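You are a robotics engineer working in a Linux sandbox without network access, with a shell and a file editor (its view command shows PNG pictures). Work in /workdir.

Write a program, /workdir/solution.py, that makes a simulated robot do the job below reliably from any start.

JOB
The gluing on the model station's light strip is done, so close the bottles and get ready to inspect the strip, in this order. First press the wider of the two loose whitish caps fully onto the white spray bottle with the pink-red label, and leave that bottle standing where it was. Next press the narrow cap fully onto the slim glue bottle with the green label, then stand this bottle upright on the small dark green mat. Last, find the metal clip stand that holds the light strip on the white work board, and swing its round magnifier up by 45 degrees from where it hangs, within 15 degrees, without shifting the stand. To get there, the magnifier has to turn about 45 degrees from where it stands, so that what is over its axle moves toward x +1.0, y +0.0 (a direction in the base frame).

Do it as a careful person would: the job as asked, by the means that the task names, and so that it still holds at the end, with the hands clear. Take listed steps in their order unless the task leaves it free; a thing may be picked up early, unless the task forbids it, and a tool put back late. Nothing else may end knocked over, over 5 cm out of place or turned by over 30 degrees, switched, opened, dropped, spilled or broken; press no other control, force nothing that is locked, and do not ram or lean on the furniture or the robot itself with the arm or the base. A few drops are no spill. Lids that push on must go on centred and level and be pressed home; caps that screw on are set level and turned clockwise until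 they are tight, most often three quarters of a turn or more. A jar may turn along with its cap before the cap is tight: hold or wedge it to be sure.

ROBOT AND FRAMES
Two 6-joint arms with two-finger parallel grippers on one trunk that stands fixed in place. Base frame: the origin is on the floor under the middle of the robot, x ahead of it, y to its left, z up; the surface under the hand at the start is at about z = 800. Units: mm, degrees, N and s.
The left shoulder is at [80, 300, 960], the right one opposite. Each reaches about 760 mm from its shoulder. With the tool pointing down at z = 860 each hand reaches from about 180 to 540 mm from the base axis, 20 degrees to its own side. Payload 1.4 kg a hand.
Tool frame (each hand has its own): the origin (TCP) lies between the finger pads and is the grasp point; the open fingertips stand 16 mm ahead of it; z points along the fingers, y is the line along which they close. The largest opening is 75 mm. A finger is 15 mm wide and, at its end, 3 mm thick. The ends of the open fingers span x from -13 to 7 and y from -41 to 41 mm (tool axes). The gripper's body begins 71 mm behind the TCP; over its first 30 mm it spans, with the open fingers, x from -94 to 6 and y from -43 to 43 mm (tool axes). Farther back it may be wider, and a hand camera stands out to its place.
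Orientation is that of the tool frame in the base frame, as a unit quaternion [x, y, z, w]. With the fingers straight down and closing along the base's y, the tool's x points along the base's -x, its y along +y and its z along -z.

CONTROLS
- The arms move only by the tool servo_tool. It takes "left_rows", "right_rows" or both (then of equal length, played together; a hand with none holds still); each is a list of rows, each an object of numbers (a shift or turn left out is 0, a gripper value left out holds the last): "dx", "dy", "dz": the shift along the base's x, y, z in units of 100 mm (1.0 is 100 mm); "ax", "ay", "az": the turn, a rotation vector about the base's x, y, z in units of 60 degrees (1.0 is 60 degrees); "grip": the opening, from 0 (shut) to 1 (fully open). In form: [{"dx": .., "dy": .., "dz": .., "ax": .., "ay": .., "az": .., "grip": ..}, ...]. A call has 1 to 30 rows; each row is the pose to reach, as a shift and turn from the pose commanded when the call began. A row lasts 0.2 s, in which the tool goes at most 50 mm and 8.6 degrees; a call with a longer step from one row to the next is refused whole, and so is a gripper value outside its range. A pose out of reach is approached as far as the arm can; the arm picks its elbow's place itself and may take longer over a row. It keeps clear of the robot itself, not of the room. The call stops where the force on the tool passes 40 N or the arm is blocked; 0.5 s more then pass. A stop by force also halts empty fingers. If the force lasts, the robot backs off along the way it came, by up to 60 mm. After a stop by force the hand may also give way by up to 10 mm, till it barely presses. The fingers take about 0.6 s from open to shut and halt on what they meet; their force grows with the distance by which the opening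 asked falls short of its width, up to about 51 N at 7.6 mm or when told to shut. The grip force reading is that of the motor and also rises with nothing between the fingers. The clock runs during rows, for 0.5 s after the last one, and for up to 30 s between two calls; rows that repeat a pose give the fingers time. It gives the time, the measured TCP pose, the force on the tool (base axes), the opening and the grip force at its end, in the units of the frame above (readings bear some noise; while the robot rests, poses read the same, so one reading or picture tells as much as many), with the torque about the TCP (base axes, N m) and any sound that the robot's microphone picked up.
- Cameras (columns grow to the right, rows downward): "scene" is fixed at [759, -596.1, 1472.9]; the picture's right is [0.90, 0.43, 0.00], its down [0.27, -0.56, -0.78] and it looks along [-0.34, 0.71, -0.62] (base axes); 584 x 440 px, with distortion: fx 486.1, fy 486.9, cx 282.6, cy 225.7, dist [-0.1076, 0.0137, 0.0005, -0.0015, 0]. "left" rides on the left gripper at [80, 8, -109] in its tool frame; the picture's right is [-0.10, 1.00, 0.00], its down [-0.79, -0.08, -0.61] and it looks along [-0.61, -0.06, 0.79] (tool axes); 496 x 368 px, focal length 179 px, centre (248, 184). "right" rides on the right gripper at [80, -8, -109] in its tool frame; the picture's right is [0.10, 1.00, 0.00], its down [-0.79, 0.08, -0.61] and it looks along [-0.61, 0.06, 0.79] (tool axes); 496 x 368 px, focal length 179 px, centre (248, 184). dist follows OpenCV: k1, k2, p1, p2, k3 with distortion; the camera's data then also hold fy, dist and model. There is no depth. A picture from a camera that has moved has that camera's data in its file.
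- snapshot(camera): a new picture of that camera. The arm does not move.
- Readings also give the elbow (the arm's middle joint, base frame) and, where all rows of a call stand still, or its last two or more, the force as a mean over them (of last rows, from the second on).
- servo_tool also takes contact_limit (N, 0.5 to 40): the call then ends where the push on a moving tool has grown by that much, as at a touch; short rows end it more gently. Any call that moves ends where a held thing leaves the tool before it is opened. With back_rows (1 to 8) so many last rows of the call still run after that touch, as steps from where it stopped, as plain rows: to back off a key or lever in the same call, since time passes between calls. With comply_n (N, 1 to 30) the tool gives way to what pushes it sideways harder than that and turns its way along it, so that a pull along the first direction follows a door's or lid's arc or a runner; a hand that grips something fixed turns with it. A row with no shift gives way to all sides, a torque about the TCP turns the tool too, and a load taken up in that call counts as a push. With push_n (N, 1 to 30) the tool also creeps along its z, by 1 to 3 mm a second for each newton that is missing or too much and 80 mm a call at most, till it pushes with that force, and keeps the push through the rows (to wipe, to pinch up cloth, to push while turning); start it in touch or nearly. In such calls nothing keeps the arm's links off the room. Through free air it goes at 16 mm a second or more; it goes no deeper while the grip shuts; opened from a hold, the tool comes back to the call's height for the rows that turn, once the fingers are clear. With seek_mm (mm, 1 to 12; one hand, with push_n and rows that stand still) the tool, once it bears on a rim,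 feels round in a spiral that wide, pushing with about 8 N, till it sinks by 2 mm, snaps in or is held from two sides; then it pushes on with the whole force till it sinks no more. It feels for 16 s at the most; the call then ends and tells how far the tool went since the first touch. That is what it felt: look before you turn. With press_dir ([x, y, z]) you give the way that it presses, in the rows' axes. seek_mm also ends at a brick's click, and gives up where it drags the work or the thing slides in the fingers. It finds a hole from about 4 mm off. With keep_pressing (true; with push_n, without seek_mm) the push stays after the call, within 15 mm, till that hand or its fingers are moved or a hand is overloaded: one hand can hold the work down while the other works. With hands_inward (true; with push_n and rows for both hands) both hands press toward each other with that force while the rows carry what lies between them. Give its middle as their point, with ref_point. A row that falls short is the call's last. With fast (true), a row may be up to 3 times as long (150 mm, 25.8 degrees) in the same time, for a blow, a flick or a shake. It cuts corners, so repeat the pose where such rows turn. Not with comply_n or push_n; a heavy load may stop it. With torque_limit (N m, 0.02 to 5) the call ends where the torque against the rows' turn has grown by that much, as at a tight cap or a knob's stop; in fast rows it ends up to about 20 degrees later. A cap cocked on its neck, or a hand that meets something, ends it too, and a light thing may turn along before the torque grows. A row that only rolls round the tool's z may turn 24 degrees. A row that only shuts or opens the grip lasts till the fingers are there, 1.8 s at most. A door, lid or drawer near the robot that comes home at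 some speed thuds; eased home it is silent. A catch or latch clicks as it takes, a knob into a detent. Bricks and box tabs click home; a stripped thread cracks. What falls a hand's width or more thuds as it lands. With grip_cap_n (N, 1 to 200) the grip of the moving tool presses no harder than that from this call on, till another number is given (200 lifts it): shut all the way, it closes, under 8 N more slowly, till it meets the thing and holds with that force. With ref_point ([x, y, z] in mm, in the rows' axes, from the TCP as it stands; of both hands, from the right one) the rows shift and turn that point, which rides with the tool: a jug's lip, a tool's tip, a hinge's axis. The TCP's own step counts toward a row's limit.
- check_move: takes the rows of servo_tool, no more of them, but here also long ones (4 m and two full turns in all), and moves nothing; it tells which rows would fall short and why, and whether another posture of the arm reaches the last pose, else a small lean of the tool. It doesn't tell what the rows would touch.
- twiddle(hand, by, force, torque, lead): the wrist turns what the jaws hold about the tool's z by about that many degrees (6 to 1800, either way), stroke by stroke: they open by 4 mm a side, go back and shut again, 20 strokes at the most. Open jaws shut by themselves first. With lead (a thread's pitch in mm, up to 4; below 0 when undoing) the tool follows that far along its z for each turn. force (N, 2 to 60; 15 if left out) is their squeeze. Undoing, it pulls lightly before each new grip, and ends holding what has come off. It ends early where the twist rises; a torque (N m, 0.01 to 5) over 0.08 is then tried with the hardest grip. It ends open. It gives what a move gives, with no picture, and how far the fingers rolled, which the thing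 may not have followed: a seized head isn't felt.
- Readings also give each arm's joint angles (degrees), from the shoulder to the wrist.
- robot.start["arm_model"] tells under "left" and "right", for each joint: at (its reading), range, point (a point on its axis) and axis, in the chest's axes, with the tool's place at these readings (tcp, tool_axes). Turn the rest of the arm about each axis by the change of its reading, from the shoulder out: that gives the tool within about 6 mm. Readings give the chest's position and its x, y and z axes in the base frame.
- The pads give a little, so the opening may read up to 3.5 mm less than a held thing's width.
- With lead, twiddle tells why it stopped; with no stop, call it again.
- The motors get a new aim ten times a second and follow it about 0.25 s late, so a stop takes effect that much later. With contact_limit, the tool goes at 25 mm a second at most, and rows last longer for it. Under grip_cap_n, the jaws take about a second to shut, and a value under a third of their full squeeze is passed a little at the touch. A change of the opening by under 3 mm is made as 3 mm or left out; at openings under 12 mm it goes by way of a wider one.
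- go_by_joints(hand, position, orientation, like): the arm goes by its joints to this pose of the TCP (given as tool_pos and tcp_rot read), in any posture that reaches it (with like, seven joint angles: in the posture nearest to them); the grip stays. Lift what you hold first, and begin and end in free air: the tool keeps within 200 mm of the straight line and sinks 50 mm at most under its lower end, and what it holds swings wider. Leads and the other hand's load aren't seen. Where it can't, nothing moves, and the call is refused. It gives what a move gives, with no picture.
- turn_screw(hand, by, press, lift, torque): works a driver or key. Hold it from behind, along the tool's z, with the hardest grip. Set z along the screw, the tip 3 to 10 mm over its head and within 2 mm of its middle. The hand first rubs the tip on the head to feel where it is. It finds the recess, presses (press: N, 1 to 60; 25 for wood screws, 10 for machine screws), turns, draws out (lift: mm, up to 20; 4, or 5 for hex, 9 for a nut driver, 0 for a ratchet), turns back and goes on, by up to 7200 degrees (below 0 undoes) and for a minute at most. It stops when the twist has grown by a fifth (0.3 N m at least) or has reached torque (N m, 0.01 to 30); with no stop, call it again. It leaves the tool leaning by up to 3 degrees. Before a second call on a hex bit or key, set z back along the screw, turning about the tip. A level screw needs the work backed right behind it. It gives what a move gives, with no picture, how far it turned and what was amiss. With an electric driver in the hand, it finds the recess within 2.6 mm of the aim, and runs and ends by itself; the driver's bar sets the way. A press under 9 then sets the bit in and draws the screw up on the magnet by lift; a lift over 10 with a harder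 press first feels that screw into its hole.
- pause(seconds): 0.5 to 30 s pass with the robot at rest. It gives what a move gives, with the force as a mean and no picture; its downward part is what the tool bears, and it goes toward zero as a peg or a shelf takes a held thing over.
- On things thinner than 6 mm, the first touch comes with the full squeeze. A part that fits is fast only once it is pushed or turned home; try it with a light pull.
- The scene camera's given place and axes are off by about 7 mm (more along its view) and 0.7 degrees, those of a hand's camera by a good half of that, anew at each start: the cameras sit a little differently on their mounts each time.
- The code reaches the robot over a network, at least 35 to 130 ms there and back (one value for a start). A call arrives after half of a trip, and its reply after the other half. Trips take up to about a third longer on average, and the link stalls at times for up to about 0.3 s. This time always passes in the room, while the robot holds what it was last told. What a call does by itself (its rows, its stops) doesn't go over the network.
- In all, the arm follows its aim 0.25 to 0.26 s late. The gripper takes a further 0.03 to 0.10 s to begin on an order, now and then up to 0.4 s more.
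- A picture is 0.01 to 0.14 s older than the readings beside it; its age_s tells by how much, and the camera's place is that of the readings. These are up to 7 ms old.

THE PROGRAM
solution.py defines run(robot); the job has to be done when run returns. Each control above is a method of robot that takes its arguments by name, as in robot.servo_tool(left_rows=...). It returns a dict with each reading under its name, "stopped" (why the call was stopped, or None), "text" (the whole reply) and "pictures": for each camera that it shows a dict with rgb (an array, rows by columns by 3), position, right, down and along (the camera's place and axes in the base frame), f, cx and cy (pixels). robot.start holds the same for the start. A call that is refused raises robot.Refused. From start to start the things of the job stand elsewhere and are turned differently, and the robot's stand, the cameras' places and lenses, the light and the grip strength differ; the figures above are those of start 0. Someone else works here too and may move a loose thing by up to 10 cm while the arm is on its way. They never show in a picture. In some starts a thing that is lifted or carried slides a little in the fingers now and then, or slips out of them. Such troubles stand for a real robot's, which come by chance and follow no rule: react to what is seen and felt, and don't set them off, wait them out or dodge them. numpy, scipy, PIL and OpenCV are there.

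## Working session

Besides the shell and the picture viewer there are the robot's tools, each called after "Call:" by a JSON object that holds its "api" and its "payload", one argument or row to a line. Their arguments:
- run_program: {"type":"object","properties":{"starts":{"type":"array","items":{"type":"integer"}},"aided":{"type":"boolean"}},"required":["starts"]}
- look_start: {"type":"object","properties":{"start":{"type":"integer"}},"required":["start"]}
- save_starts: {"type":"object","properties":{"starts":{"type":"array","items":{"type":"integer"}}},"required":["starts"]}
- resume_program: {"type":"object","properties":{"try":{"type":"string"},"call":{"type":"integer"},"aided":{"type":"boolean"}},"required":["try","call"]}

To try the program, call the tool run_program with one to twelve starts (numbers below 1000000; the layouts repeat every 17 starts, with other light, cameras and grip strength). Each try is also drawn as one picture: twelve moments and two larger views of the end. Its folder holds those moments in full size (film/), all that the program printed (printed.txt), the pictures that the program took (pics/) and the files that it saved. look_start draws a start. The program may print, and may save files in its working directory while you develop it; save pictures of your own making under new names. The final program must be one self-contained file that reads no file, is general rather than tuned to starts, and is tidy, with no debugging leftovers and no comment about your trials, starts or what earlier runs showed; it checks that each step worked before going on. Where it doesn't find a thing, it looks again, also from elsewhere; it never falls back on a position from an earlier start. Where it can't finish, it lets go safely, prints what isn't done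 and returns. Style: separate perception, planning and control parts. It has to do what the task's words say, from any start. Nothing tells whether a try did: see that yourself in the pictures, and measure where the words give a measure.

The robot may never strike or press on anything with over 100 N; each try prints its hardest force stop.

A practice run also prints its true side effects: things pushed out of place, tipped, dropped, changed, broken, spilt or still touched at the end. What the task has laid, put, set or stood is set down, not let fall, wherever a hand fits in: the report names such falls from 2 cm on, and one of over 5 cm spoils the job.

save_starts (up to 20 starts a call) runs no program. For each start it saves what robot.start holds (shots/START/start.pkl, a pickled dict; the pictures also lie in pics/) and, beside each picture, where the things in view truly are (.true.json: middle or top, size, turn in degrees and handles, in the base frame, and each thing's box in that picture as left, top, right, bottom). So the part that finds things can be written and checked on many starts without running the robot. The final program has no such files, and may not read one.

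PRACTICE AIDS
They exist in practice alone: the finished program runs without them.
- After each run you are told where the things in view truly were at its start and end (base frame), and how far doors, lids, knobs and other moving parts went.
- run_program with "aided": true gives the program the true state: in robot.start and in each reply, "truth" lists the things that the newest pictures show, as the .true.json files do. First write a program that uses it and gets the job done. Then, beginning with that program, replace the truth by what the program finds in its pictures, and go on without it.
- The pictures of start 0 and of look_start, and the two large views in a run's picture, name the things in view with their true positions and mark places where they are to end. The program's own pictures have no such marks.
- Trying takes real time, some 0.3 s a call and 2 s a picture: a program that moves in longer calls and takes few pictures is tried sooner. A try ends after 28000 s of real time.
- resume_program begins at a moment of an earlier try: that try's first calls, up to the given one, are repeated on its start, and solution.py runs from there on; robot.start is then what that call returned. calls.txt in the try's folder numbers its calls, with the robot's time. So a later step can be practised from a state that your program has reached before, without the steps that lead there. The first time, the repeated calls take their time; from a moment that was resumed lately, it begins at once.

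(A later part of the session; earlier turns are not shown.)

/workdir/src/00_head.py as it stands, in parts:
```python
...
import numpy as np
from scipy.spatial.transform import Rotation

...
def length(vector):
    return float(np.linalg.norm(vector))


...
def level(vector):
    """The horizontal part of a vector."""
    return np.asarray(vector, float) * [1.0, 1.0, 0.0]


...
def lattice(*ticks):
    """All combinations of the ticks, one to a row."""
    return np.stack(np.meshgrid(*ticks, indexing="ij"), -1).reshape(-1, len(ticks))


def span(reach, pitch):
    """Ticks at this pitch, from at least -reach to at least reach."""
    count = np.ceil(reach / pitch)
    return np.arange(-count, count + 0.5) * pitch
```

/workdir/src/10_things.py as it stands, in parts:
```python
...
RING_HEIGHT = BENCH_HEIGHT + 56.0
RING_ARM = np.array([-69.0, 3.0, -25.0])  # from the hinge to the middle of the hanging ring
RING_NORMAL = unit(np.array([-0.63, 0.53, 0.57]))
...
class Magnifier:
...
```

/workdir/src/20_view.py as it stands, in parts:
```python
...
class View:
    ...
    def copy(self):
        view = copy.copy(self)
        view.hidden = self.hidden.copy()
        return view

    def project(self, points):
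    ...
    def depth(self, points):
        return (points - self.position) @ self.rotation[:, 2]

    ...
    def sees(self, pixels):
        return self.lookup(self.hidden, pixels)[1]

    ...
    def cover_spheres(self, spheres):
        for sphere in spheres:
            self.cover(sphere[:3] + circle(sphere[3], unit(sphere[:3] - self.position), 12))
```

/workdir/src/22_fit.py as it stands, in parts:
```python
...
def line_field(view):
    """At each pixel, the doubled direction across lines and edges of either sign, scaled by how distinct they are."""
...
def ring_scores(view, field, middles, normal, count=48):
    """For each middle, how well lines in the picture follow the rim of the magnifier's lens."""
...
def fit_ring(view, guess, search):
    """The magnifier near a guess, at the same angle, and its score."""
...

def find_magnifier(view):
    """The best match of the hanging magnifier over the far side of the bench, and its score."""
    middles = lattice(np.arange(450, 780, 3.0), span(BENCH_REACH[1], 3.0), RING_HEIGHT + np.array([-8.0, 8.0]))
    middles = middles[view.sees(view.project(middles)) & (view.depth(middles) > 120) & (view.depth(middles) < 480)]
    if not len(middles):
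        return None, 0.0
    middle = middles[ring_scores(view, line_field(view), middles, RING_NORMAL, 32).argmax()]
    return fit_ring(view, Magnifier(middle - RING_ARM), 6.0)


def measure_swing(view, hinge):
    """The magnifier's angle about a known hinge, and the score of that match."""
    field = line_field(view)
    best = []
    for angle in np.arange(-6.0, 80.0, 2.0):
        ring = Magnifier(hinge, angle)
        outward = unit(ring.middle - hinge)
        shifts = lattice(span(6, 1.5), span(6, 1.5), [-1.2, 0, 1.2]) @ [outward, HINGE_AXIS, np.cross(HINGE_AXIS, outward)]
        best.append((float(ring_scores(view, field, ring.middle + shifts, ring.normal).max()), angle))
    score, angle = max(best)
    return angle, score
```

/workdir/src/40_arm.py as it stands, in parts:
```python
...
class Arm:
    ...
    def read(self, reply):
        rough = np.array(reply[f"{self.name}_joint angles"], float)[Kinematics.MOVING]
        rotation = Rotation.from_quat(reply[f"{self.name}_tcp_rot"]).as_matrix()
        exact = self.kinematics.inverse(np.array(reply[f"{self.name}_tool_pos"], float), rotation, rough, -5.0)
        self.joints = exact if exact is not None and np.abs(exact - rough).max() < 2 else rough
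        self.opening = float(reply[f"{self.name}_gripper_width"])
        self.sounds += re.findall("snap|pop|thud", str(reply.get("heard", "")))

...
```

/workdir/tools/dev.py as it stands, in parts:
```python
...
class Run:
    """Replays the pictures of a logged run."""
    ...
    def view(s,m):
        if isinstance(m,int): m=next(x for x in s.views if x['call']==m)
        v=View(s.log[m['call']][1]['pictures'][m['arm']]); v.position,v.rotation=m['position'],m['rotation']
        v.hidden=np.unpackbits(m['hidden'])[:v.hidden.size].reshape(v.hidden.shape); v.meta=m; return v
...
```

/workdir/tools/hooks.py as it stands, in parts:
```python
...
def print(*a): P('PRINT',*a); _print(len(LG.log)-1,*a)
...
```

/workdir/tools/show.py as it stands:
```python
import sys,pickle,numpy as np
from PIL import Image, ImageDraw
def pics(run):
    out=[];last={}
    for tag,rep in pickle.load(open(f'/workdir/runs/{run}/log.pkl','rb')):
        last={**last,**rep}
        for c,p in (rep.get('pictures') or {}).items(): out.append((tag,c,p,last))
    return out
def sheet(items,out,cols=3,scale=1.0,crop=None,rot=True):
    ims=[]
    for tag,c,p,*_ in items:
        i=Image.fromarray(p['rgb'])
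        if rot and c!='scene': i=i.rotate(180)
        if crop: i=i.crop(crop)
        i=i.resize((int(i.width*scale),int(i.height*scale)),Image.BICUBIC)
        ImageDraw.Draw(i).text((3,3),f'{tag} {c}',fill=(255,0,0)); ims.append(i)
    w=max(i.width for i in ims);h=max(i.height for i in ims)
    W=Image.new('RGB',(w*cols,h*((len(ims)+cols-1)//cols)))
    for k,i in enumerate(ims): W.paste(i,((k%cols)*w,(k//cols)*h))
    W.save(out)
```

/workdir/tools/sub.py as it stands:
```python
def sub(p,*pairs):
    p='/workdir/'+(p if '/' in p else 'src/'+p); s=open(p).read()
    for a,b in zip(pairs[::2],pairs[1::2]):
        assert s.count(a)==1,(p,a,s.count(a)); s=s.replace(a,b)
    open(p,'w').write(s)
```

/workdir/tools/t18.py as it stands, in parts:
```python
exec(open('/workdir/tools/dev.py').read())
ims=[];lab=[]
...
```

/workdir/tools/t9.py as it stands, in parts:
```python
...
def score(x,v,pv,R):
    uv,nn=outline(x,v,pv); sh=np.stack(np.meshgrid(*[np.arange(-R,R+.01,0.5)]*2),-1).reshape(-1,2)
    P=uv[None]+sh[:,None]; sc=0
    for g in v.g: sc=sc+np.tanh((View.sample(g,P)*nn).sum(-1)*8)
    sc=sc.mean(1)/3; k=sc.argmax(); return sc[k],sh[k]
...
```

Call:
{"api": "run_program", "payload": {
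  "starts": [17,4,5,8,11,12,14],
  "aided": true
}}

```text
start 17: the program ran to its end; ended at 69 s after 50 calls; force stops 0; side effects: none; picture: runs/019_start17/film.png
truly, at the start (base frame, mm): glue activator bottle middle [414.0, -14.0, 852.0], turned -167.0 degrees; instant glue bottle middle [475.0, 125.0, 847.0], turned 54.0 degrees; small craft mat middle [654.0, -22.0, 803.0], turned -90.0 degrees; magnifier middle [669.0, 135.0, 856.0], turned to -0.2 degrees (shut -5.0, open 95.0); glue cap middle [490.0, 230.0, 811.0], turned -90.0 degrees; spray cap middle [500.0, -110.0, 814.0], turned -90.0 degrees; activator spray button middle [414.0, -14.0, 915.0], slid to -0.0 (shut 0.0, open 5.0); notched model roof middle [670.0, 400.0, 810.0], turned -84.0 degrees; spare-clamp wing nut middle [739.0, 219.0, 863.0], turned to -0.0 degrees (shut -180.0, open 90.0); model entrance steps middle [630.0, 560.0, 806.0], turned -86.0 degrees; magnifier wing nut middle [725.0, 131.0, 886.0], turned to 0.0 degrees (shut -180.0, open 90.0); model wall panel middle [510.0, -650.0, 801.0], turned -90.0 degrees; stand cross bar middle [750.0, 147.0, 876.0], turned to -0.0 degrees (shut -60.0, open 60.0); helping-hands stand middle [750.0, 136.0, 851.0], turned -91.0 degrees; green circuit board middle [725.0, 502.0, 801.0], turned -98.0 degrees; pliers handle middle [744.0, -114.0, 828.0], turned to 34.0 degrees (shut 0.0, open 50.0)
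truly, at the end (base frame, mm): glue activator bottle middle [414.0, -14.0, 852.0], turned -167.0 degrees; instant glue bottle middle [475.0, 125.0, 847.0], turned 54.0 degrees; small craft mat middle [654.0, -22.0, 803.0], turned -90.0 degrees; magnifier middle [666.0, 128.0, 893.0], turned to 29.5 degrees (shut -5.0, open 95.0); magnifier wing nut middle [730.0, 127.0, 892.0], turned to 0.0 degrees (shut -180.0, open 90.0); spare clamp pin middle [724.0, 215.0, 851.0], turned to -0.0 degrees (shut -50.0, open 50.0); stand cross bar middle [749.0, 145.0, 876.0], turned to -0.1 degrees (shut -60.0, open 60.0); spare-clamp wing nut middle [734.0, 216.0, 863.0], turned to 0.0 degrees (shut -180.0, open 90.0); helping-hands stand middle [750.0, 134.0, 851.0], turned -88.0 degrees; clip arm middle [767.0, 75.0, 921.0], turned to -0.1 degrees (shut -60.0, open 60.0); wired light strip middle [780.0, 68.0, 947.0], turned -94.0 degrees; glue cap middle [490.0, 230.0, 811.0], turned -90.0 degrees; blue strip lead middle [759.0, 11.0, 846.0]; masking tape roll middle [856.0, 98.0, 848.0], turned -132.0 degrees; yellow strip lead middle [769.0, -51.0, 880.0]; notched model roof middle [670.0, 400.0, 810.0], turned -84.0 degrees
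truly, parts that move: magnifier turns from -5 (shut) to 95 (open) degrees: -0.2 at the start, -0.2 to 33.1 on the way, 29.5 at the end; activator spray button slides from 0 (shut) to 5 (open) mm: -0 at the start, -0 to -0 on the way, -0 at the end; spare-clamp wing nut turns from -180 (shut) to 90 (open) degrees: -0 at the start, -0 to -0 on the way, 0 at the end; magnifier wing nut turns from -180 (shut) to 90 (open) degrees: 0 at the start, 0 to 0 on the way, 0 at the end; stand cross bar turns from -60 (shut) to 60 (open) degrees: -0 at the start, -0.1 to -0 on the way, -0.1 at the end; pliers handle turns from 0 (shut) to 50 (open) degrees: 34 at the start, 34 to 34 on the way, 34 at the end; clip wing nut turns from -180 (shut) to 90 (open) degrees: 0 at the start, 0 to 0 on the way, 0 at the end; clip arm turns from -60 (shut) to 60 (open) degrees: -0 at the start, -0.1 to -0 on the way, -0.1 at the end

start 4: the program ran to its end; ended at 67 s after 50 calls; force stops 0; side effects: none; picture: runs/019_start4/film.png
truly, at the start (base frame, mm): glue activator bottle middle [385.0, -43.0, 852.0], turned -61.0 degrees; instant glue bottle middle [512.0, 81.0, 847.0], turned 51.0 degrees; small craft mat middle [654.0, -122.0, 803.0], turned -90.0 degrees; magnifier middle [669.0, 35.0, 856.0], turned to -0.2 degrees (shut -5.0, open 95.0); spray cap middle [500.0, -210.0, 814.0], turned -90.0 degrees; glue cap middle [490.0, 130.0, 811.0], turned -90.0 degrees; activator spray button middle [385.0, -43.0, 915.0], slid to -0.0 (shut 0.0, open 5.0); notched model roof middle [670.0, 300.0, 810.0], turned -84.0 degrees; model entrance steps middle [630.0, 460.0, 806.0], turned -86.0 degrees; green circuit board middle [725.0, 402.0, 801.0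], turned -98.0 degrees; pliers handle middle [744.0, -214.0, 828.0], turned to 34.0 degrees (shut 0.0, open 50.0); long-nose pliers middle [782.0, -221.0, 828.0], turned 63.0 degrees; yellow strip lead middle [765.0, -151.0, 881.0]; solder reel middle [801.0, 391.0, 815.0], turned -70.0 degrees; blue strip lead middle [754.0, -88.0, 846.0]; soldering iron middle [802.0, 485.0, 842.0], turned -90.0 degrees
truly, at the end (base frame, mm): glue activator bottle middle [385.0, -43.0, 852.0], turned -61.0 degrees; instant glue bottle middle [512.0, 81.0, 847.0], turned 51.0 degrees; small craft mat middle [654.0, -122.0, 803.0], turned -90.0 degrees; magnifier middle [668.0, 30.0, 896.0], turned to 32.3 degrees (shut -5.0, open 95.0); magnifier wing nut middle [732.0, 28.0, 892.0], turned to 0.0 degrees (shut -180.0, open 90.0); stand cross bar middle [750.0, 46.0, 876.0], turned to -0.1 degrees (shut -60.0, open 60.0); spare clamp pin middle [726.0, 116.0, 851.0], turned to -0.0 degrees (shut -50.0, open 50.0); spare-clamp wing nut middle [737.0, 117.0, 863.0], turned to -0.0 degrees (shut -180.0, open 90.0); helping-hands stand middle [751.0, 35.0, 851.0], turned -89.0 degrees; clip arm middle [768.0, -24.0, 921.0], turned to -0.0 degrees (shut -60.0, open 60.0); crocodile clip middle [778.0, -27.0, 927.0], turned to -0.1 degrees (shut 0.0, open 26.0); wired light strip middle [781.0, -32.0, 947.0], turned -94.0 degrees; glue cap middle [490.0, 130.0, 811.0], turned -90.0 degrees; blue strip lead middle [758.0, -88.0, 846.0]; masking tape roll middle [856.0, -2.0, 848.0], turned -132.0 degrees; yellow strip lead middle [769.0, -150.0, 880.0]
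truly, parts that move: magnifier turns from -5 (shut) to 95 (open) degrees: -0.2 at the start, -0.3 to 35.5 on the way, 32.3 at the end; activator spray button slides from 0 (shut) to 5 (open) mm: -0 at the start, -0 to -0 on the way, -0 at the end; pliers handle turns from 0 (shut) to 50 (open) degrees: 34 at the start, 34 to 34 on the way, 34 at the end; magnifier wing nut turns from -180 (shut) to 90 (open) degrees: 0 at the start, 0 to 0 on the way, 0 at the end; stand cross bar turns from -60 (shut) to 60 (open) degrees: -0 at the start, -0.1 to -0 on the way, -0.1 at the end; clip arm turns from -60 (shut) to 60 (open) degrees: -0 at the start, -0 to -0 on the way, -0 at the end; crocodile clip turns from 0 (shut) to 26 (open) degrees: -0.1 at the start, -0.1 to -0.1 on the way, -0.1 at the end; spare-clamp wing nut turns from -180 (shut) to 90 (open) degrees: -0 at the start, -0 to -0 on the way, -0 at the end

start 5: the program ran to its end; ended at 69 s after 52 calls; force stops 0; side effects: none; picture: runs/019_start5/film.png
truly, at the start (base frame, mm): glue activator bottle middle [385.0, 63.0, 852.0], turned -121.0 degrees; instant glue bottle middle [451.0, 4.0, 847.0], turned -77.0 degrees; small craft mat middle [604.0, -72.0, 803.0], turned -90.0 degrees; magnifier middle [619.0, 85.0, 856.0], turned to -0.2 degrees (shut -5.0, open 95.0); glue cap middle [440.0, 180.0, 811.0], turned -90.0 degrees; spray cap middle [450.0, -160.0, 814.0], turned -90.0 degrees; activator spray button middle [385.0, 63.0, 915.0], slid to -0.0 (shut 0.0, open 5.0); notched model roof middle [620.0, 350.0, 810.0], turned -84.0 degrees; model entrance steps middle [580.0, 510.0, 806.0], turned -86.0 degrees; spare clamp pin middle [679.0, 169.0, 851.0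], turned to -0.0 degrees (shut -50.0, open 50.0); spare-clamp wing nut middle [689.0, 169.0, 863.0], turned to -0.0 degrees (shut -180.0, open 90.0); green circuit board middle [675.0, 452.0, 801.0], turned -98.0 degrees; pliers handle middle [694.0, -164.0, 828.0], turned to 34.0 degrees (shut 0.0, open 50.0); magnifier wing nut middle [675.0, 81.0, 886.0], turned to 0.0 degrees (shut -180.0, open 90.0); long-nose pliers middle [732.0, -171.0, 828.0], turned 63.0 degrees; stand cross bar middle [700.0, 97.0, 876.0], turned to -0.0 degrees (shut -60.0, open 60.0)
truly, at the end (base frame, mm): glue activator bottle middle [385.0, 63.0, 852.0], turned -121.0 degrees; instant glue bottle middle [451.0, 4.0, 847.0], turned -77.0 degrees; small craft mat middle [604.0, -72.0, 803.0], turned -90.0 degrees; magnifier middle [614.0, 79.0, 887.0], turned to 24.6 degrees (shut -5.0, open 95.0); stand cross bar middle [698.0, 95.0, 876.0], turned to -0.1 degrees (shut -60.0, open 60.0); spare clamp pin middle [674.0, 166.0, 851.0], turned to -0.0 degrees (shut -50.0, open 50.0); spare-clamp wing nut middle [684.0, 166.0, 863.0], turned to 0.0 degrees (shut -180.0, open 90.0); helping-hands stand middle [699.0, 84.0, 851.0], turned -89.0 degrees; clip arm middle [716.0, 25.0, 921.0], turned to -0.1 degrees (shut -60.0, open 60.0); crocodile clip middle [726.0, 23.0, 927.0], turned to -0.1 degrees (shut 0.0, open 26.0); wired light strip middle [729.0, 18.0, 947.0], turned -94.0 degrees; activator spray button middle [385.0, 63.0, 915.0], slid to -0.0 (shut 0.0, open 5.0); blue strip lead middle [708.0, -39.0, 846.0]; masking tape roll middle [806.0, 48.0, 848.0], turned -132.0 degrees; yellow strip lead middle [717.0, -101.0, 881.0]; notched model roof middle [620.0, 350.0, 810.0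], turned -84.0 degrees
truly, parts that move: magnifier turns from -5 (shut) to 95 (open) degrees: -0.2 at the start, -0.2 to 30.9 on the way, 24.6 at the end; activator spray button slides from 0 (shut) to 5 (open) mm: -0 at the start, -0 to -0 on the way, -0 at the end; spare clamp pin turns from -50 (shut) to 50 (open) degrees: -0 at the start, -0 to -0 on the way, -0 at the end; spare-clamp wing nut turns from -180 (shut) to 90 (open) degrees: -0 at the start, -0 to -0 on the way, 0 at the end; pliers handle turns from 0 (shut) to 50 (open) degrees: 34 at the start, 34 to 34 on the way, 34 at the end; magnifier wing nut turns from -180 (shut) to 90 (open) degrees: 0 at the start, 0 to 0 on the way, 0 at the end; stand cross bar turns from -60 (shut) to 60 (open) degrees: -0 at the start, -0.1 to -0 on the way, -0.1 at the end; clip wing nut turns from -180 (shut) to 90 (open) degrees: 0 at the start, 0 to 0 on the way, 0 at the end

start 8: the program ran to its end; ended at 70 s after 52 calls; force stops 0; side effects: none; picture: runs/019_start8/film.png
truly, at the start (base frame, mm): glue activator bottle middle [312.0, -140.0, 852.0], turned 66.0 degrees; instant glue bottle middle [300.0, 123.0, 847.0], turned 168.0 degrees; small craft mat middle [554.0, -72.0, 803.0], turned -90.0 degrees; magnifier middle [569.0, 85.0, 856.0], turned to -0.2 degrees (shut -5.0, open 95.0); glue cap middle [390.0, 180.0, 811.0], turned -90.0 degrees; spray cap middle [400.0, -160.0, 814.0], turned -90.0 degrees; activator spray button middle [312.0, -140.0, 915.0], slid to -0.0 (shut 0.0, open 5.0); notched model roof middle [570.0, 350.0, 810.0], turned -84.0 degrees; model entrance steps middle [530.0, 510.0, 806.0], turned -86.0 degrees; spare clamp pin middle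 [629.0, 169.0, 851.0], turned to -0.0 degrees (shut -50.0, open 50.0); spare-clamp wing nut middle [639.0, 169.0, 863.0], turned to -0.0 degrees (shut -180.0, open 90.0); pliers handle middle [644.0, -164.0, 828.0], turned to 34.0 degrees (shut 0.0, open 50.0); green circuit board middle [625.0, 452.0, 801.0], turned -98.0 degrees; long-nose pliers middle [682.0, -171.0, 828.0], turned 63.0 degrees; magnifier wing nut middle [625.0, 81.0, 886.0], turned to 0.0 degrees (shut -180.0, open 90.0); stand cross bar middle [650.0, 97.0, 876.0], turned to -0.0 degrees (shut -60.0, open 60.0)
truly, at the end (base frame, mm): glue activator bottle middle [312.0, -140.0, 852.0], turned 66.0 degrees; instant glue bottle middle [300.0, 123.0, 847.0], turned 168.0 degrees; small craft mat middle [554.0, -72.0, 803.0], turned -90.0 degrees; magnifier middle [563.0, 79.0, 895.0], turned to 31.5 degrees (shut -5.0, open 95.0); stand cross bar middle [646.0, 95.0, 876.0], turned to -0.0 degrees (shut -60.0, open 60.0); spare clamp pin middle [622.0, 166.0, 851.0], turned to -0.0 degrees (shut -50.0, open 50.0); spare-clamp wing nut middle [632.0, 167.0, 863.0], turned to 0.0 degrees (shut -180.0, open 90.0); helping-hands stand middle [647.0, 85.0, 851.0], turned -89.0 degrees; clip arm middle [663.0, 26.0, 921.0], turned to -0.1 degrees (shut -60.0, open 60.0); crocodile clip middle [673.0, 23.0, 927.0], turned to -0.1 degrees (shut 0.0, open 26.0); wired light strip middle [676.0, 18.0, 947.0], turned -94.0 degrees; blue strip lead middle [655.0, -39.0, 846.0]; masking tape roll middle [756.0, 48.0, 848.0], turned -132.0 degrees; yellow strip lead middle [666.0, -101.0, 881.0]; notched model roof middle [570.0, 350.0, 810.0], turned -84.0 degrees; activator spray button middle [312.0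, -140.0, 915.0], slid to -0.0 (shut 0.0, open 5.0)
truly, parts that move: magnifier turns from -5 (shut) to 95 (open) degrees: -0.2 at the start, -0.2 to 36.2 on the way, 31.5 at the end; activator spray button slides from 0 (shut) to 5 (open) mm: -0 at the start, -0 to -0 on the way, -0 at the end; spare clamp pin turns from -50 (shut) to 50 (open) degrees: -0 at the start, -0 to -0 on the way, -0 at the end; spare-clamp wing nut turns from -180 (shut) to 90 (open) degrees: -0 at the start, -0 to -0 on the way, 0 at the end; pliers handle turns from 0 (shut) to 50 (open) degrees: 34 at the start, 34 to 34 on the way, 34 at the end; magnifier wing nut turns from -180 (shut) to 90 (open) degrees: 0 at the start, 0 to 0 on the way, 0 at the end; stand cross bar turns from -60 (shut) to 60 (open) degrees: -0 at the start, -0 to -0 on the way, -0 at the end; clip wing nut turns from -180 (shut) to 90 (open) degrees: 0 at the start, 0 to 0 on the way, 0 at the end

start 11: the program ran to its end; ended at 68 s after 50 calls; force stops 0; side effects: none; picture: runs/019_start11/film.png
truly, at the start (base frame, mm): glue activator bottle middle [413.0, -62.0, 852.0], turned -150.0 degrees; instant glue bottle middle [430.0, 89.0, 847.0], turned -10.0 degrees; small craft mat middle [654.0, -72.0, 803.0], turned -90.0 degrees; magnifier middle [669.0, 85.0, 856.0], turned to -0.2 degrees (shut -5.0, open 95.0); glue cap middle [490.0, 180.0, 811.0], turned -90.0 degrees; spray cap middle [500.0, -160.0, 814.0], turned -90.0 degrees; activator spray button middle [413.0, -62.0, 915.0], slid to -0.0 (shut 0.0, open 5.0); notched model roof middle [670.0, 350.0, 810.0], turned -84.0 degrees; model entrance steps middle [630.0, 510.0, 806.0], turned -86.0 degrees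; spare clamp pin middle [729.0, 169.0, 851.0], turned to -0.0 degrees (shut -50.0, open 50.0); spare-clamp wing nut middle [739.0, 169.0, 863.0], turned to -0.0 degrees (shut -180.0, open 90.0); pliers handle middle [744.0, -164.0, 828.0], turned to 34.0 degrees (shut 0.0, open 50.0); magnifier wing nut middle [725.0, 81.0, 886.0], turned to 0.0 degrees (shut -180.0, open 90.0); long-nose pliers middle [782.0, -171.0, 828.0], turned 63.0 degrees; stand cross bar middle [750.0, 97.0, 876.0], turned to -0.0 degrees (shut -60.0, open 60.0); helping-hands stand middle [750.0, 86.0, 851.0], turned -91.0 degrees
truly, at the end (base frame, mm): glue activator bottle middle [413.0, -62.0, 852.0], turned -150.0 degrees; instant glue bottle middle [430.0, 89.0, 847.0], turned -10.0 degrees; small craft mat middle [654.0, -72.0, 803.0], turned -90.0 degrees; magnifier middle [664.0, 76.0, 893.0], turned to 29.9 degrees (shut -5.0, open 95.0); magnifier wing nut middle [728.0, 77.0, 892.0], turned to 0.0 degrees (shut -180.0, open 90.0); stand cross bar middle [746.0, 95.0, 876.0], turned to -0.0 degrees (shut -60.0, open 60.0); spare clamp pin middle [720.0, 165.0, 851.0], turned to -0.0 degrees (shut -50.0, open 50.0); spare-clamp wing nut middle [731.0, 166.0, 863.0], turned to -0.0 degrees (shut -180.0, open 90.0); bar wing nut middle [759.0, 103.0, 879.0], turned to -0.0 degrees (shut -180.0, open 90.0); clip wing nut middle [748.0, 35.0, 895.0], turned to 0.0 degrees (shut -180.0, open 90.0); helping-hands stand middle [748.0, 84.0, 851.0], turned -87.0 degrees; clip arm middle [766.0, 26.0, 921.0], turned to -0.0 degrees (shut -60.0, open 60.0); crocodile clip middle [776.0, 23.0, 927.0], turned to -0.1 degrees (shut 0.0, open 26.0); wired light strip middle [779.0, 18.0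, 947.0], turned -93.0 degrees; blue strip lead middle [756.0, -38.0, 846.0]; masking tape roll middle [856.0, 48.0, 848.0], turned -132.0 degrees
truly, parts that move: magnifier turns from -5 (shut) to 95 (open) degrees: -0.2 at the start, -0.2 to 33 on the way, 29.9 at the end; activator spray button slides from 0 (shut) to 5 (open) mm: -0 at the start, -0 to -0 on the way, -0 at the end; spare clamp pin turns from -50 (shut) to 50 (open) degrees: -0 at the start, -0 to -0 on the way, -0 at the end; spare-clamp wing nut turns from -180 (shut) to 90 (open) degrees: -0 at the start, -0 to -0 on the way, -0 at the end; pliers handle turns from 0 (shut) to 50 (open) degrees: 34 at the start, 34 to 34 on the way, 34 at the end; magnifier wing nut turns from -180 (shut) to 90 (open) degrees: 0 at the start, 0 to 0 on the way, 0 at the end; stand cross bar turns from -60 (shut) to 60 (open) degrees: -0 at the start, -0 to -0 on the way, -0 at the end; bar wing nut turns from -180 (shut) to 90 (open) degrees: -0 at the start, -0 to -0 on the way, -0 at the end

start 12: the program ran to its end; ended at 75 s after 52 calls; force stops 0; side effects: none; picture: runs/019_start12/film.png
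truly, at the start (base frame, mm): glue activator bottle middle [452.0, -108.0, 852.0], turned -90.0 degrees; instant glue bottle middle [328.0, 183.0, 847.0], turned -126.0 degrees; small craft mat middle [554.0, -22.0, 803.0], turned -90.0 degrees; magnifier middle [569.0, 135.0, 856.0], turned to -0.2 degrees (shut -5.0, open 95.0); glue cap middle [390.0, 230.0, 811.0], turned -90.0 degrees; activator spray button middle [452.0, -108.0, 915.0], slid to -0.0 (shut 0.0, open 5.0); spray cap middle [400.0, -110.0, 814.0], turned -90.0 degrees; notched model roof middle [570.0, 400.0, 810.0], turned -84.0 degrees; spare clamp pin middle [629.0, 219.0, 851.0], turned to -0.0 degrees (shut -50.0, open 50.0); spare-clamp wing nut middle [639.0, 219.0, 863.0], turned to -0.0 degrees (shut -180.0, open 90.0); magnifier wing nut middle [625.0, 131.0, 886.0], turned to 0.0 degrees (shut -180.0, open 90.0); stand cross bar middle [650.0, 147.0, 876.0], turned to -0.0 degrees (shut -60.0, open 60.0); helping-hands stand middle [650.0, 136.0, 851.0], turned -91.0 degrees; bar wing nut middle [663.0, 154.0, 879.0], turned to -0.0 degrees (shut -180.0, open 90.0); model entrance steps middle [530.0, 560.0, 806.0], turned -86.0 degrees; pliers handle middle [644.0, -114.0, 828.0], turned to 34.0 degrees (shut 0.0, open 50.0)
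truly, at the end (base frame, mm): glue activator bottle middle [452.0, -108.0, 852.0], turned -90.0 degrees; instant glue bottle middle [328.0, 183.0, 847.0], turned -126.0 degrees; small craft mat middle [554.0, -22.0, 803.0], turned -90.0 degrees; magnifier middle [569.0, 128.0, 907.0], turned to 41.4 degrees (shut -5.0, open 95.0); magnifier wing nut middle [631.0, 127.0, 893.0], turned to 0.0 degrees (shut -180.0, open 90.0); stand cross bar middle [648.0, 145.0, 876.0], turned to -0.1 degrees (shut -60.0, open 60.0); spare clamp pin middle [622.0, 215.0, 851.0], turned to -0.0 degrees (shut -50.0, open 50.0); spare-clamp wing nut middle [633.0, 216.0, 863.0], turned to 0.0 degrees (shut -180.0, open 90.0); bar wing nut middle [661.0, 153.0, 879.0], turned to -0.0 degrees (shut -180.0, open 90.0); clip wing nut middle [649.0, 85.0, 895.0], turned to 0.0 degrees (shut -180.0, open 90.0); helping-hands stand middle [649.0, 134.0, 851.0], turned -88.0 degrees; clip arm middle [666.0, 76.0, 921.0], turned to -0.1 degrees (shut -60.0, open 60.0); crocodile clip middle [676.0, 73.0, 927.0], turned to -0.1 degrees (shut 0.0, open 26.0); wired light strip middle [679.0, 68.0, 947.0], turned -93.0 degrees; glue cap middle [390.0, 230.0, 811.0], turned -90.0 degrees; blue strip lead middle [659.0, 11.0, 846.0]
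truly, parts that move: magnifier turns from -5 (shut) to 95 (open) degrees: -0.2 at the start, -0.2 to 42.5 on the way, 41.4 at the end; activator spray button slides from 0 (shut) to 5 (open) mm: -0 at the start, -0 to -0 on the way, -0 at the end; spare clamp pin turns from -50 (shut) to 50 (open) degrees: -0 at the start, -0 to -0 on the way, -0 at the end; spare-clamp wing nut turns from -180 (shut) to 90 (open) degrees: -0 at the start, -0 to -0 on the way, 0 at the end; magnifier wing nut turns from -180 (shut) to 90 (open) degrees: 0 at the start, 0 to 0 on the way, 0 at the end; stand cross bar turns from -60 (shut) to 60 (open) degrees: -0 at the start, -0.1 to -0 on the way, -0.1 at the end; bar wing nut turns from -180 (shut) to 90 (open) degrees: -0 at the start, -0 to -0 on the way, -0 at the end; pliers handle turns from 0 (shut) to 50 (open) degrees: 34 at the start, 34 to 34 on the way, 34 at the end

start 14: the program ran to its end; ended at 72 s after 50 calls; force stops 0; side effects: none; picture: runs/019_start14/film.png
truly, at the start (base frame, mm): glue activator bottle middle [481.0, -115.0, 852.0], turned -121.0 degrees; instant glue bottle middle [396.0, 95.0, 847.0], turned 147.0 degrees; small craft mat middle [604.0, -122.0, 803.0], turned -90.0 degrees; magnifier middle [619.0, 35.0, 856.0], turned to -0.2 degrees (shut -5.0, open 95.0); spray cap middle [450.0, -210.0, 814.0], turned -90.0 degrees; glue cap middle [440.0, 130.0, 811.0], turned -90.0 degrees; activator spray button middle [481.0, -115.0, 915.0], slid to -0.0 (shut 0.0, open 5.0); notched model roof middle [620.0, 300.0, 810.0], turned -84.0 degrees; model entrance steps middle [580.0, 460.0, 806.0], turned -86.0 degrees; pliers handle middle [694.0, -214.0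, 828.0], turned to 34.0 degrees (shut 0.0, open 50.0); spare clamp pin middle [679.0, 119.0, 851.0], turned to -0.0 degrees (shut -50.0, open 50.0); spare-clamp wing nut middle [689.0, 119.0, 863.0], turned to -0.0 degrees (shut -180.0, open 90.0); long-nose pliers middle [732.0, -221.0, 828.0], turned 63.0 degrees; yellow strip lead middle [715.0, -151.0, 881.0]; solder reel middle [751.0, 391.0, 815.0], turned -70.0 degrees; blue strip lead middle [704.0, -88.0, 846.0]
truly, at the end (base frame, mm): glue activator bottle middle [481.0, -115.0, 852.0], turned -121.0 degrees; small craft mat middle [604.0, -122.0, 803.0], turned -90.0 degrees; magnifier middle [615.0, 31.0, 897.0], turned to 33.1 degrees (shut -5.0, open 95.0); magnifier wing nut middle [679.0, 29.0, 892.0], turned to 0.0 degrees (shut -180.0, open 90.0); stand cross bar middle [697.0, 46.0, 876.0], turned to -0.1 degrees (shut -60.0, open 60.0); spare clamp pin middle [674.0, 117.0, 851.0], turned to -0.0 degrees (shut -50.0, open 50.0); spare-clamp wing nut middle [685.0, 117.0, 863.0], turned to -0.0 degrees (shut -180.0, open 90.0); bar wing nut middle [711.0, 54.0, 879.0], turned to -0.0 degrees (shut -180.0, open 90.0); clip wing nut middle [697.0, -14.0, 895.0], turned to 0.0 degrees (shut -180.0, open 90.0); helping-hands stand middle [698.0, 35.0, 851.0], turned -89.0 degrees; clip arm middle [714.0, -24.0, 921.0], turned to -0.1 degrees (shut -60.0, open 60.0); crocodile clip middle [724.0, -27.0, 927.0], turned to -0.1 degrees (shut 0.0, open 26.0); wired light strip middle [727.0, -32.0, 947.0], turned -95.0 degrees; glue cap middle [440.0, 130.0, 811.0], turned -90.0 degrees; activator spray button middle [481.0, -115.0, 915.0], slid to -0.0 (shut 0.0, open 5.0); blue strip lead middle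 [707.0, -88.0, 846.0]
truly, parts that move: magnifier turns from -5 (shut) to 95 (open) degrees: -0.2 at the start, -0.2 to 36.9 on the way, 33.1 at the end; activator spray button slides from 0 (shut) to 5 (open) mm: -0 at the start, -0 to -0 on the way, -0 at the end; pliers handle turns from 0 (shut) to 50 (open) degrees: 34 at the start, 34 to 34 on the way, 34 at the end; spare clamp pin turns from -50 (shut) to 50 (open) degrees: -0 at the start, -0 to -0 on the way, -0 at the end; spare-clamp wing nut turns from -180 (shut) to 90 (open) degrees: -0 at the start, -0 to -0 on the way, -0 at the end; clip wing nut turns from -180 (shut) to 90 (open) degrees: 0 at the start, 0 to 0 on the way, 0 at the end; clip arm turns from -60 (shut) to 60 (open) degrees: -0 at the start, -0.1 to -0 on the way, -0.1 at the end; magnifier wing nut turns from -180 (shut) to 90 (open) degrees: 0 at the start, 0 to 0 on the way, 0 at the end
```

```bash
cd /workdir; for d in runs/019*; do echo == $d; grep -E ' SW (shut|12|24|36|48|back)|PRINT' $d/trace.txt | sed -E 's/  */ /g; s/\[ /[/g; s/\.00//g' | cut -c1-150; done
```

```text
== runs/019_start11
35 SW shut hand [0.3 -0.3 0.5] miss ring [0. -2. 0.] -0.20 stand [-1. 0. 0.] -90 0 w 60.40
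38 SW 12/0 hand [-4.5 1.4 10.7] miss [-0.8 1.9 -4.8] ring [-6. -4. 4.] 3.80 stand [-4. -1. 0.] -90 0 w 60.40
41 SW 24/0 hand [-6.1 0.3 28.8] miss [-1.7 1.1 -2.1] ring [-8. -5. 20.] 15.60 stand [-4. -1. 0.] -89 0 w 60.40
44 SW 36/0 hand [-1.9 0.2 45.5] miss [0.1 1.4 -0.6] ring [-5. -5. 35.] 23.50 stand [-3. -1. 1.] -89 3 w 60.40
47 SW 48/0 hand [1.7 -1.9 58.7] miss [-1.9 -0.1 -1.8] ring [-3. -8. 46.] 33 stand [-3. -2. 1.] -88 2 w 60.40
50 SW back hand [-31.4 36.3 84.7] miss ring [-5. -9. 37.] 29.90 stand [-2. -2. 0.] -87 0 w 74.50
== runs/019_start12
37 SW shut hand [1. -0.1 -0.3] miss ring [0. 0. 0.] -0.20 stand [0. 0. 0.] -92 0 w 59.20
40 SW 12/0 hand [-2.8 2.1 11.5] miss [0.2 2.5 -3.1] ring [-3. 1. 10.] 6.50 stand [-1. 2. 2.] -91 4 w 59.30
43 SW 24/0 hand [-4.6 2.4 28.5] miss [-0.9 3.1 -1.5] ring [-5. 1. 26.] 18.80 stand [-1. 1. 2.] -90 5 w 59.20
46 SW 36/0 hand [-0.4 1.1 45.7] miss [0.9 2.1 0.4] ring [0. 0. 44.] 28.90 stand [0. 0. 3.] -89 5 w 59.30
49 SW 48/0 hand [1. -1.7 57.5] miss [-3.4 -0.1 -2.2] ring [2. -2. 56.] 42.50 stand [0. 0. 2.] -88 4 w 59.20
52 SW back hand [-30.9 36.6 89.3] miss ring [0. -7. 51.] 41.40 stand [-1. -2. 0.] -88 0 w 75
== runs/019_start14
35 SW shut hand [0.2 -0.6 -1. ] miss ring [0. 0. 0.] -0.20 stand [0. 0. 0.] -92 0 w 59.80
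38 SW 12/0 hand [-4.7 1.4 11.2] miss [-0.9 2.2 -2.7] ring [-4. 0. 10.] 8.20 stand [-2. 0. 1.] -91 1 w 59.80
41 SW 24/0 hand [-7.9 -0. 27.5] miss [-3.3 1.1 -1.9] ring [-7. -1. 26.] 20.90 stand [-3. 0. 0.] -91 0 w 59.80
44 SW 36/0 hand [-4.4 -1.2 42.6] miss [-2.3 0.4 -2. ] ring [-3. -2. 41.] 29.70 stand [-1. -1. 1.] -91 2 w 59.80
47 SW 48/0 hand [1.3 -2.1 56.6] miss [-2.3 -0. -2.4] ring [3. -3. 55.] 36.90 stand [-1. -1. 2.] -90 5 w 59.80
50 SW back hand [-35.1 35.1 82.1] miss ring [-4. -4. 41.] 33.10 stand [-2. -1. 0.] -89 0 w 74.80
== runs/019_start17
35 SW shut hand [-0.2 -0.1 -0.5] miss ring [0. -1. 0.] -0.20 stand [0. 0. 0.] -91 0 w 60.20
38 SW 12/0 hand [-4.9 1.5 10.7] miss [-0.7 1.8 -3.7] ring [-5. -2. 7.] 6 stand [-3. 0. 0.] -90 0 w 60.60
41 SW 24/0 hand [-7.8 0.9 26.8] miss [-2.8 1.5 -3.1] ring [-7. -2. 21.] 16.90 stand [-3. -1. 0.] -91 0 w 60.80
44 SW 36/0 hand [-4.5 -0.1 42.6] miss [-2. 1. -2.6] ring [-4. -3. 36.] 25.60 stand [-2. -1. 1.] -90 2 w 60.80
47 SW 48/0 hand [2.2 -2. 56.9] miss [-0.9 -0.4 -2.6] ring [2. -6. 50.] 32.80 stand [0. -2. 2.] -89 5 w 60.80
50 SW back hand [-33.7 35.2 83.3] miss ring [-3. -7. 37.] 29.50 stand [0. -2. 0.] -88 0 w 74.80
== runs/019_start4
35 SW shut hand [-0.9 -0.5 -1.4] miss ring [1. 1. -1.] -0.30 stand [1. 0. 0.] -92 0 w 60.50
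38 SW 12/0 hand [-6. -0.8 9.9] miss [-1.1 -0.1 -3.6] ring [-4. -1. 6.] 5.40 stand [-3. 0. 0.] -91 0 w 60.80
41 SW 24/0 hand [-6.4 0.2 29.3] miss [-0.8 1.2 0.3] ring [-5. -2. 25.] 17.20 stand [-2. -1. 1.] -91 2 w 60.80
44 SW 36/0 hand [-5.2 -1.6 41.3] miss [-2. -0.2 -3. ] ring [-4. -4. 36.] 27.60 stand [-1. -2. 1.] -89 1 w 60.80
47 SW 48/0 hand [1. -1.3 55.1] miss [-1.5 0.7 -3.5] ring [2. -4. 49.] 35.50 stand [1. -1. 2.] -89 3 w 60.80
50 SW back hand [-31.5 36.5 85.7] miss ring [-1. -5. 40.] 32.30 stand [1. -1. 0.] -89 0 w 74.80
== runs/019_start5
37 SW shut hand [0.8 -0.4 0.7] miss ring [1. 0. 0.] -0.20 stand [0. 0. 0.] -92 0 w 60.30
40 SW 12/0 hand [-5.8 1.4 10.9] miss [-2.6 2. -4.7] ring [-6. -1. 5.] 4.20 stand [-5. 0. 0.] -91 0 w 60.50
43 SW 24/0 hand [-4.5 0.3 30.9] miss [-0.5 1.2 -0.2] ring [-6. -3. 23.] 13.40 stand [-3. -1. 1.] -91 3 w 60.50
46 SW 36/0 hand [-3.4 -1.2 45.3] miss [-1.9 0.2 -1. ] ring [-4. -4. 36.] 23.90 stand [-3. -1. 2.] -90 4 w 60.50
49 SW 48/0 hand [3.4 -1. 59.9] miss [-0.7 0.9 -0.8] ring [2. -5. 50.] 30.80 stand [-1. -2. 3.] -89 6 w 60.50
52 SW back hand [-31. 36.4 89.3] miss ring [-5. -6. 31.] 24.60 stand [-1. -2. 0.] -89 0 w 75
== runs/019_start8
37 SW shut hand [2.6 -1.4 2.2] miss ring [0. -1. 0.] -0.20 stand [0. 0. 0.] -91 0 w 60.20
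40 SW 12/0 hand [-2.2 -0.4 13.3] miss [-0.8 1.2 -3.9] ring [-5. -2. 10.] 7.90 stand [-3. 0. 0.] -90 0 w 60.10
43 SW 24/0 hand [-4.6 -0.9 29.7] miss [-2.4 1. -2.9] ring [-7. -3. 25.] 19.20 stand [-4. -1. 0.] -90 1 w 60.10
46 SW 36/0 hand [-1.6 -1.6 46.7] miss [-1.9 0.8 -1.1] ring [-4. -3. 42.] 27.80 stand [-3. -1. 2.] -90 4 w 60.10
49 SW 48/0 hand [3.9 -2.6 60.1] miss [-2.1 0.3 -2.1] ring [1. -4. 55.] 36.20 stand [-3. -1. 2.] -90 5 w 60.10
52 SW back hand [-27. 35.4 92.3] miss ring [-6. -6. 39.] 31.50 stand [-3. -1. 0.] -89 0 w 75
```

```bash
cd /workdir; cat > tools/t19.py <<'E'
exec(open('/workdir/tools/dev.py').read())
res={}
for d in sorted(glob.glob('runs/019*')):
    r=Run(os.path.basename(d)); row=[]
    for m in r.views:
        if 'kind' not in m: continue
        v=r.view(m); c=np.array(m['T']['magnifier']['centre'])
        mids=lattice(np.arange(450,780,3.0),span(420,3.0),RING_HEIGHT+np.array([-8.,8.]))
        mids=mids[v.sees(v.project(mids))&(v.depth(mids)>120)&(v.depth(mids)<480)]
        sc=ring_scores(v,line_field(v),mids,RING_NORMAL,32)
        near=np.linalg.norm(v.project(mids)-v.project(c),axis=1)<22
        ft,st=fit_ring(v,Magnifier(mids[near][sc[near].argmax()]-RING_ARM),6.); ff,sf=fit_ring(v,Magnifier(mids[~near][sc[~near].argmax()]-RING_ARM),6.)
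        res.setdefault(m['kind'],[]).append('%.2f/%.2f e%2.0f'%(st,sf,length(ft.middle-c)))
for k,v in res.items(): print(k,' | '.join(v))
E
time python tools/t19.py
```

```text
(120, 30, 'b') 0.50/0.38 e18 | 0.48/0.58 e18 | 0.38/0.44 e15 | 0.53/0.42 e29 | 0.45/0.45 e68 | 0.44/0.46 e64 | 0.43/0.44 e20
(100, 55, 'b') 0.66/0.39 e12 | 0.69/0.51 e15 | 0.56/0.41 e15 | 0.70/0.49 e24 | 0.61/0.36 e12 | 0.61/0.37 e13 | 0.65/0.42 e15
(160, 55, -30) 0.64/0.47 e16 | 0.73/0.42 e16 | 0.64/0.49 e18 | 0.58/0.45 e30 | 0.63/0.43 e15 | 0.64/0.45 e16 | 0.64/0.49 e13
(100, 55, -40) 0.63/0.55 e14 | 0.70/0.62 e12 | 0.64/0.51 e16 | 0.64/0.49 e23 | 0.63/0.51 e13 | 0.64/0.51 e15 | 0.61/0.53 e18
(60, 55, -30) 0.58/0.54 e14 | 0.70/0.52 e15 | 0.55/0.45 e14 | 0.60/0.47 e22 | 0.57/0.45 e18 | 0.57/0.47 e16 | 0.59/0.49 e 8
(80, 45, -35) 0.53/0.51 e13 | 0.63/0.53 e13 | 0.48/0.48 e15 | 0.50/0.52 e24 | 0.42/0.46 e12 | 0.49/0.50 e14 | 0.57/0.50 e11
(50, 30, 'b') 0.76/0.41 e16 | 0.62/0.52 e12 | 0.60/0.50 e14
real	0m15.516s
user	0m15.688s
sys	0m0.738s
```

```bash
cd /workdir; cat > /tmp/p.py <<'E'
import sys; sys.path.insert(0,'/workdir/tools')
from sub import sub
s=open('/workdir/src/22_fit.py').read()
a=s.index('def find_magnifier'); b=s.index('def measure_swing')
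s=s[:a]+'''def find_magnifier(views, around, reach=(150.0, 180.0), cell=3.0):
    """The place of the hanging magnifier near a point on which these pictures agree best, and its score."""
    xs, ys = span(reach[0], cell), span(reach[1], cell)
    total = np.zeros((3, len(xs), len(ys)), np.float32)
    middles = np.array([level(around) + lattice(xs, ys, [RING_HEIGHT + rise]) for rise in (-12, -3, 6)])
    for view in views:
        scores = ring_scores(view, line_field(view), middles.reshape(-1, 3), RING_NORMAL, 32).reshape(total.shape)
        total += maximum_filter(np.where(view.depth(middles).reshape(total.shape) > 120, scores, 0), 3)
    guess = Magnifier(middles.reshape(-1, 3)[total.argmax()] - RING_ARM)
    fits = [fit_ring(view, guess, 8.0) for view in views]
    return Magnifier(np.mean([ring.hinge for ring, _ in fits], 0)), float(np.mean([score for _, score in fits]))


'''+s[b:]
open('/workdir/src/22_fit.py','w').write(s)
sub('00_head.py','from scipy.spatial','from scipy.ndimage import maximum_filter\nfrom scipy.spatial')
E
python /tmp/p.py; cat > tools/t19.py <<'E'
exec(open('/workdir/tools/dev.py').read())
for d in sorted(glob.glob('runs/019*')):
    r=Run(os.path.basename(d)); row=[]
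    V={m['kind']:r.view(m) for m in r.views if 'kind' in m}; c=np.array(V[100,55,'b'].meta['T']['magnifier']['centre'])
    for ks in [[(100,55,'b'),(160,55,-30)],[(100,55,'b'),(100,55,-40)],[(100,55,'b'),(160,55,-30),(100,55,-40)]]:
        vs=[V[k].copy() for k in ks]; t=time.process_time(); f,s=find_magnifier(vs,c+[-15,0,0]); t=time.process_time()-t
        for v in vs: v.cover_spheres([np.r_[f.middle,22]])
        g,s2=find_magnifier(vs,c+[-15,0,0]); row.append('%.2f e%s false %.2f %s'%(s,np.round(f.middle-c),s2,np.round(g.middle-c)))
    print(r.name,' | '.join(row),'%.1f'%t)
E
python tools/t19.py
```

```text
019_start11 0.65 e[ -4.   4. -12.] false 0.65 [ -4.   4. -12.] | 0.64 e[-9.  4. -9.] false 0.64 [-9.  4. -9.] | 0.64 e[ -5.   4. -12.] false 0.64 [ -5.   4. -12.] 0.9
019_start12 0.71 e[ -7. -10.  -4.] false 0.71 [ -7. -10.  -4.] | 0.70 e[-12.  -6.  -0.] false 0.70 [-12.  -6.  -0.] | 0.71 e[-10.  -7.  -2.] false 0.71 [-10.  -7.  -2.] 0.7
019_start14 0.60 e[ -2.   9. -14.] false 0.60 [ -1.   8. -14.] | 0.60 e[ -2.   8. -13.] false 0.60 [ -2.   8. -13.] | 0.61 e[ -2.   9. -13.] false 0.62 [ -2.   9. -14.] 0.7
019_start17 0.64 e[ -5.  18. -18.] false 0.64 [ -5.  18. -18.] | 0.67 e[ -6.  17. -16.] false 0.67 [ -5.  17. -16.] | 0.64 e[ -4.  17. -18.] false 0.65 [ -4.  17. -18.] 0.8
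019_start4 0.62 e[-5. 12. -2.] false 0.62 [-5. 12. -2.] | 0.62 e[-5. 11. -3.] false 0.62 [-5. 11. -3.] | 0.62 e[-5. 11. -3.] false 0.62 [-5. 11. -3.] 0.7
019_start5 0.62 e[-8.  9. -9.] false 0.62 [-10.  10.  -8.] | 0.63 e[-8.  7. -9.] false 0.63 [-8.  7. -9.] | 0.63 e[ -7.   8. -10.] false 0.63 [-9.  9. -9.] 0.8
019_start8 0.64 e[11.  1. -9.] false 0.64 [ 18.  -2. -13.] | 0.63 e[ 11.  -0. -10.] false 0.65 [ 17.  -4. -13.] | 0.63 e[ 12.   0. -10.] false 0.63 [ 12.   0. -11.] 0.8
```

```bash
cd /workdir; sed -i 's/f.middle,22\]/f.middle,36]/' tools/t19.py; python - <<'E'
import sys; sys.path.insert(0,'/workdir/tools')
from sub import sub
sub('22_fit.py','''    xs, ys = span(reach[0], cell), span(reach[1], cell)
    total = np.zeros((3, len(xs), len(ys)), np.float32)
    middles = np.array([level(around) + lattice(xs, ys, [RING_HEIGHT + rise]) for rise in (-12, -3, 6)])
    for view in views:
        scores = ring_scores(view, line_field(view), middles.reshape(-1, 3), RING_NORMAL, 32).reshape(total.shape)
        total += maximum_filter(np.where(view.depth(middles).reshape(total.shape) > 120, scores, 0), 3)
    guess = Magnifier(middles.reshape(-1, 3)[total.argmax()] - RING_ARM)
''','''    ticks = span(reach[0], cell), span(reach[1], cell), RING_HEIGHT + span(20, 5.0)
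    middles, total = level(around) + lattice(*ticks), 0.0
    for view in views:
        scores = ring_scores(view, line_field(view), middles, RING_NORMAL, 32) * (view.depth(middles) > 120)
        total = total + maximum_filter(scores.reshape([len(tick) for tick in ticks]), (3, 3, 1))
    guess = Magnifier(middles[total.argmax()] - RING_ARM)
''')
E
python tools/t19.py
```

```text
019_start11 0.65 e[ -6.   5. -11.] false 0.43 [113.  70.  -9.] | 0.64 e[ -7.   4. -10.] false 0.42 [104.  72.   1.] | 0.64 e[ -7.   5. -11.] false 0.43 [118.  70. -10.] 1.8
019_start12 0.71 e[ -8. -10.  -3.] false 0.43 [144. -14.  -5.] | 0.70 e[-11.  -7.  -1.] false 0.39 [ 77.  44. -23.] | 0.71 e[-8. -9. -3.] false 0.41 [51.  9.  1.] 1.7
019_start14 0.60 e[ -1.   9. -14.] false 0.46 [137.  71. -18.] | 0.60 e[ -2.   8. -13.] false 0.44 [109.  76.  -0.] | 0.61 e[ -1.   9. -14.] false 0.46 [131.  74. -13.] 1.8
019_start17 0.64 e[ -4.  17. -18.] false 0.40 [-4. 75. -8.] | 0.67 e[ -5.  17. -16.] false 0.42 [133.  84. -18.] | 0.64 e[ -3.  16. -18.] false 0.41 [102.  93.  -7.] 1.8
019_start4 0.62 e[-3. 11. -3.] false 0.40 [ 0. 72.  4.] | 0.62 e[-3. 10. -4.] false 0.41 [118.  78.   3.] | 0.62 e[-3. 11. -4.] false 0.42 [119.  77.   2.] 1.7
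019_start5 0.62 e[-9. 10. -8.] false 0.41 [102.  75.  -2.] | 0.63 e[-9.  8. -8.] false 0.40 [ 6. 66. -2.] | 0.63 e[-8.  9. -9.] false 0.42 [103.  78.  -0.] 1.7
019_start8 0.64 e[ 12.   1. -10.] false 0.45 [144.  65. -10.] | 0.63 e[ 13.  -1. -10.] false 0.42 [122.  72.   3.] | 0.63 e[ 12.   0. -10.] false 0.45 [129.  71.  -2.] 1.7
```

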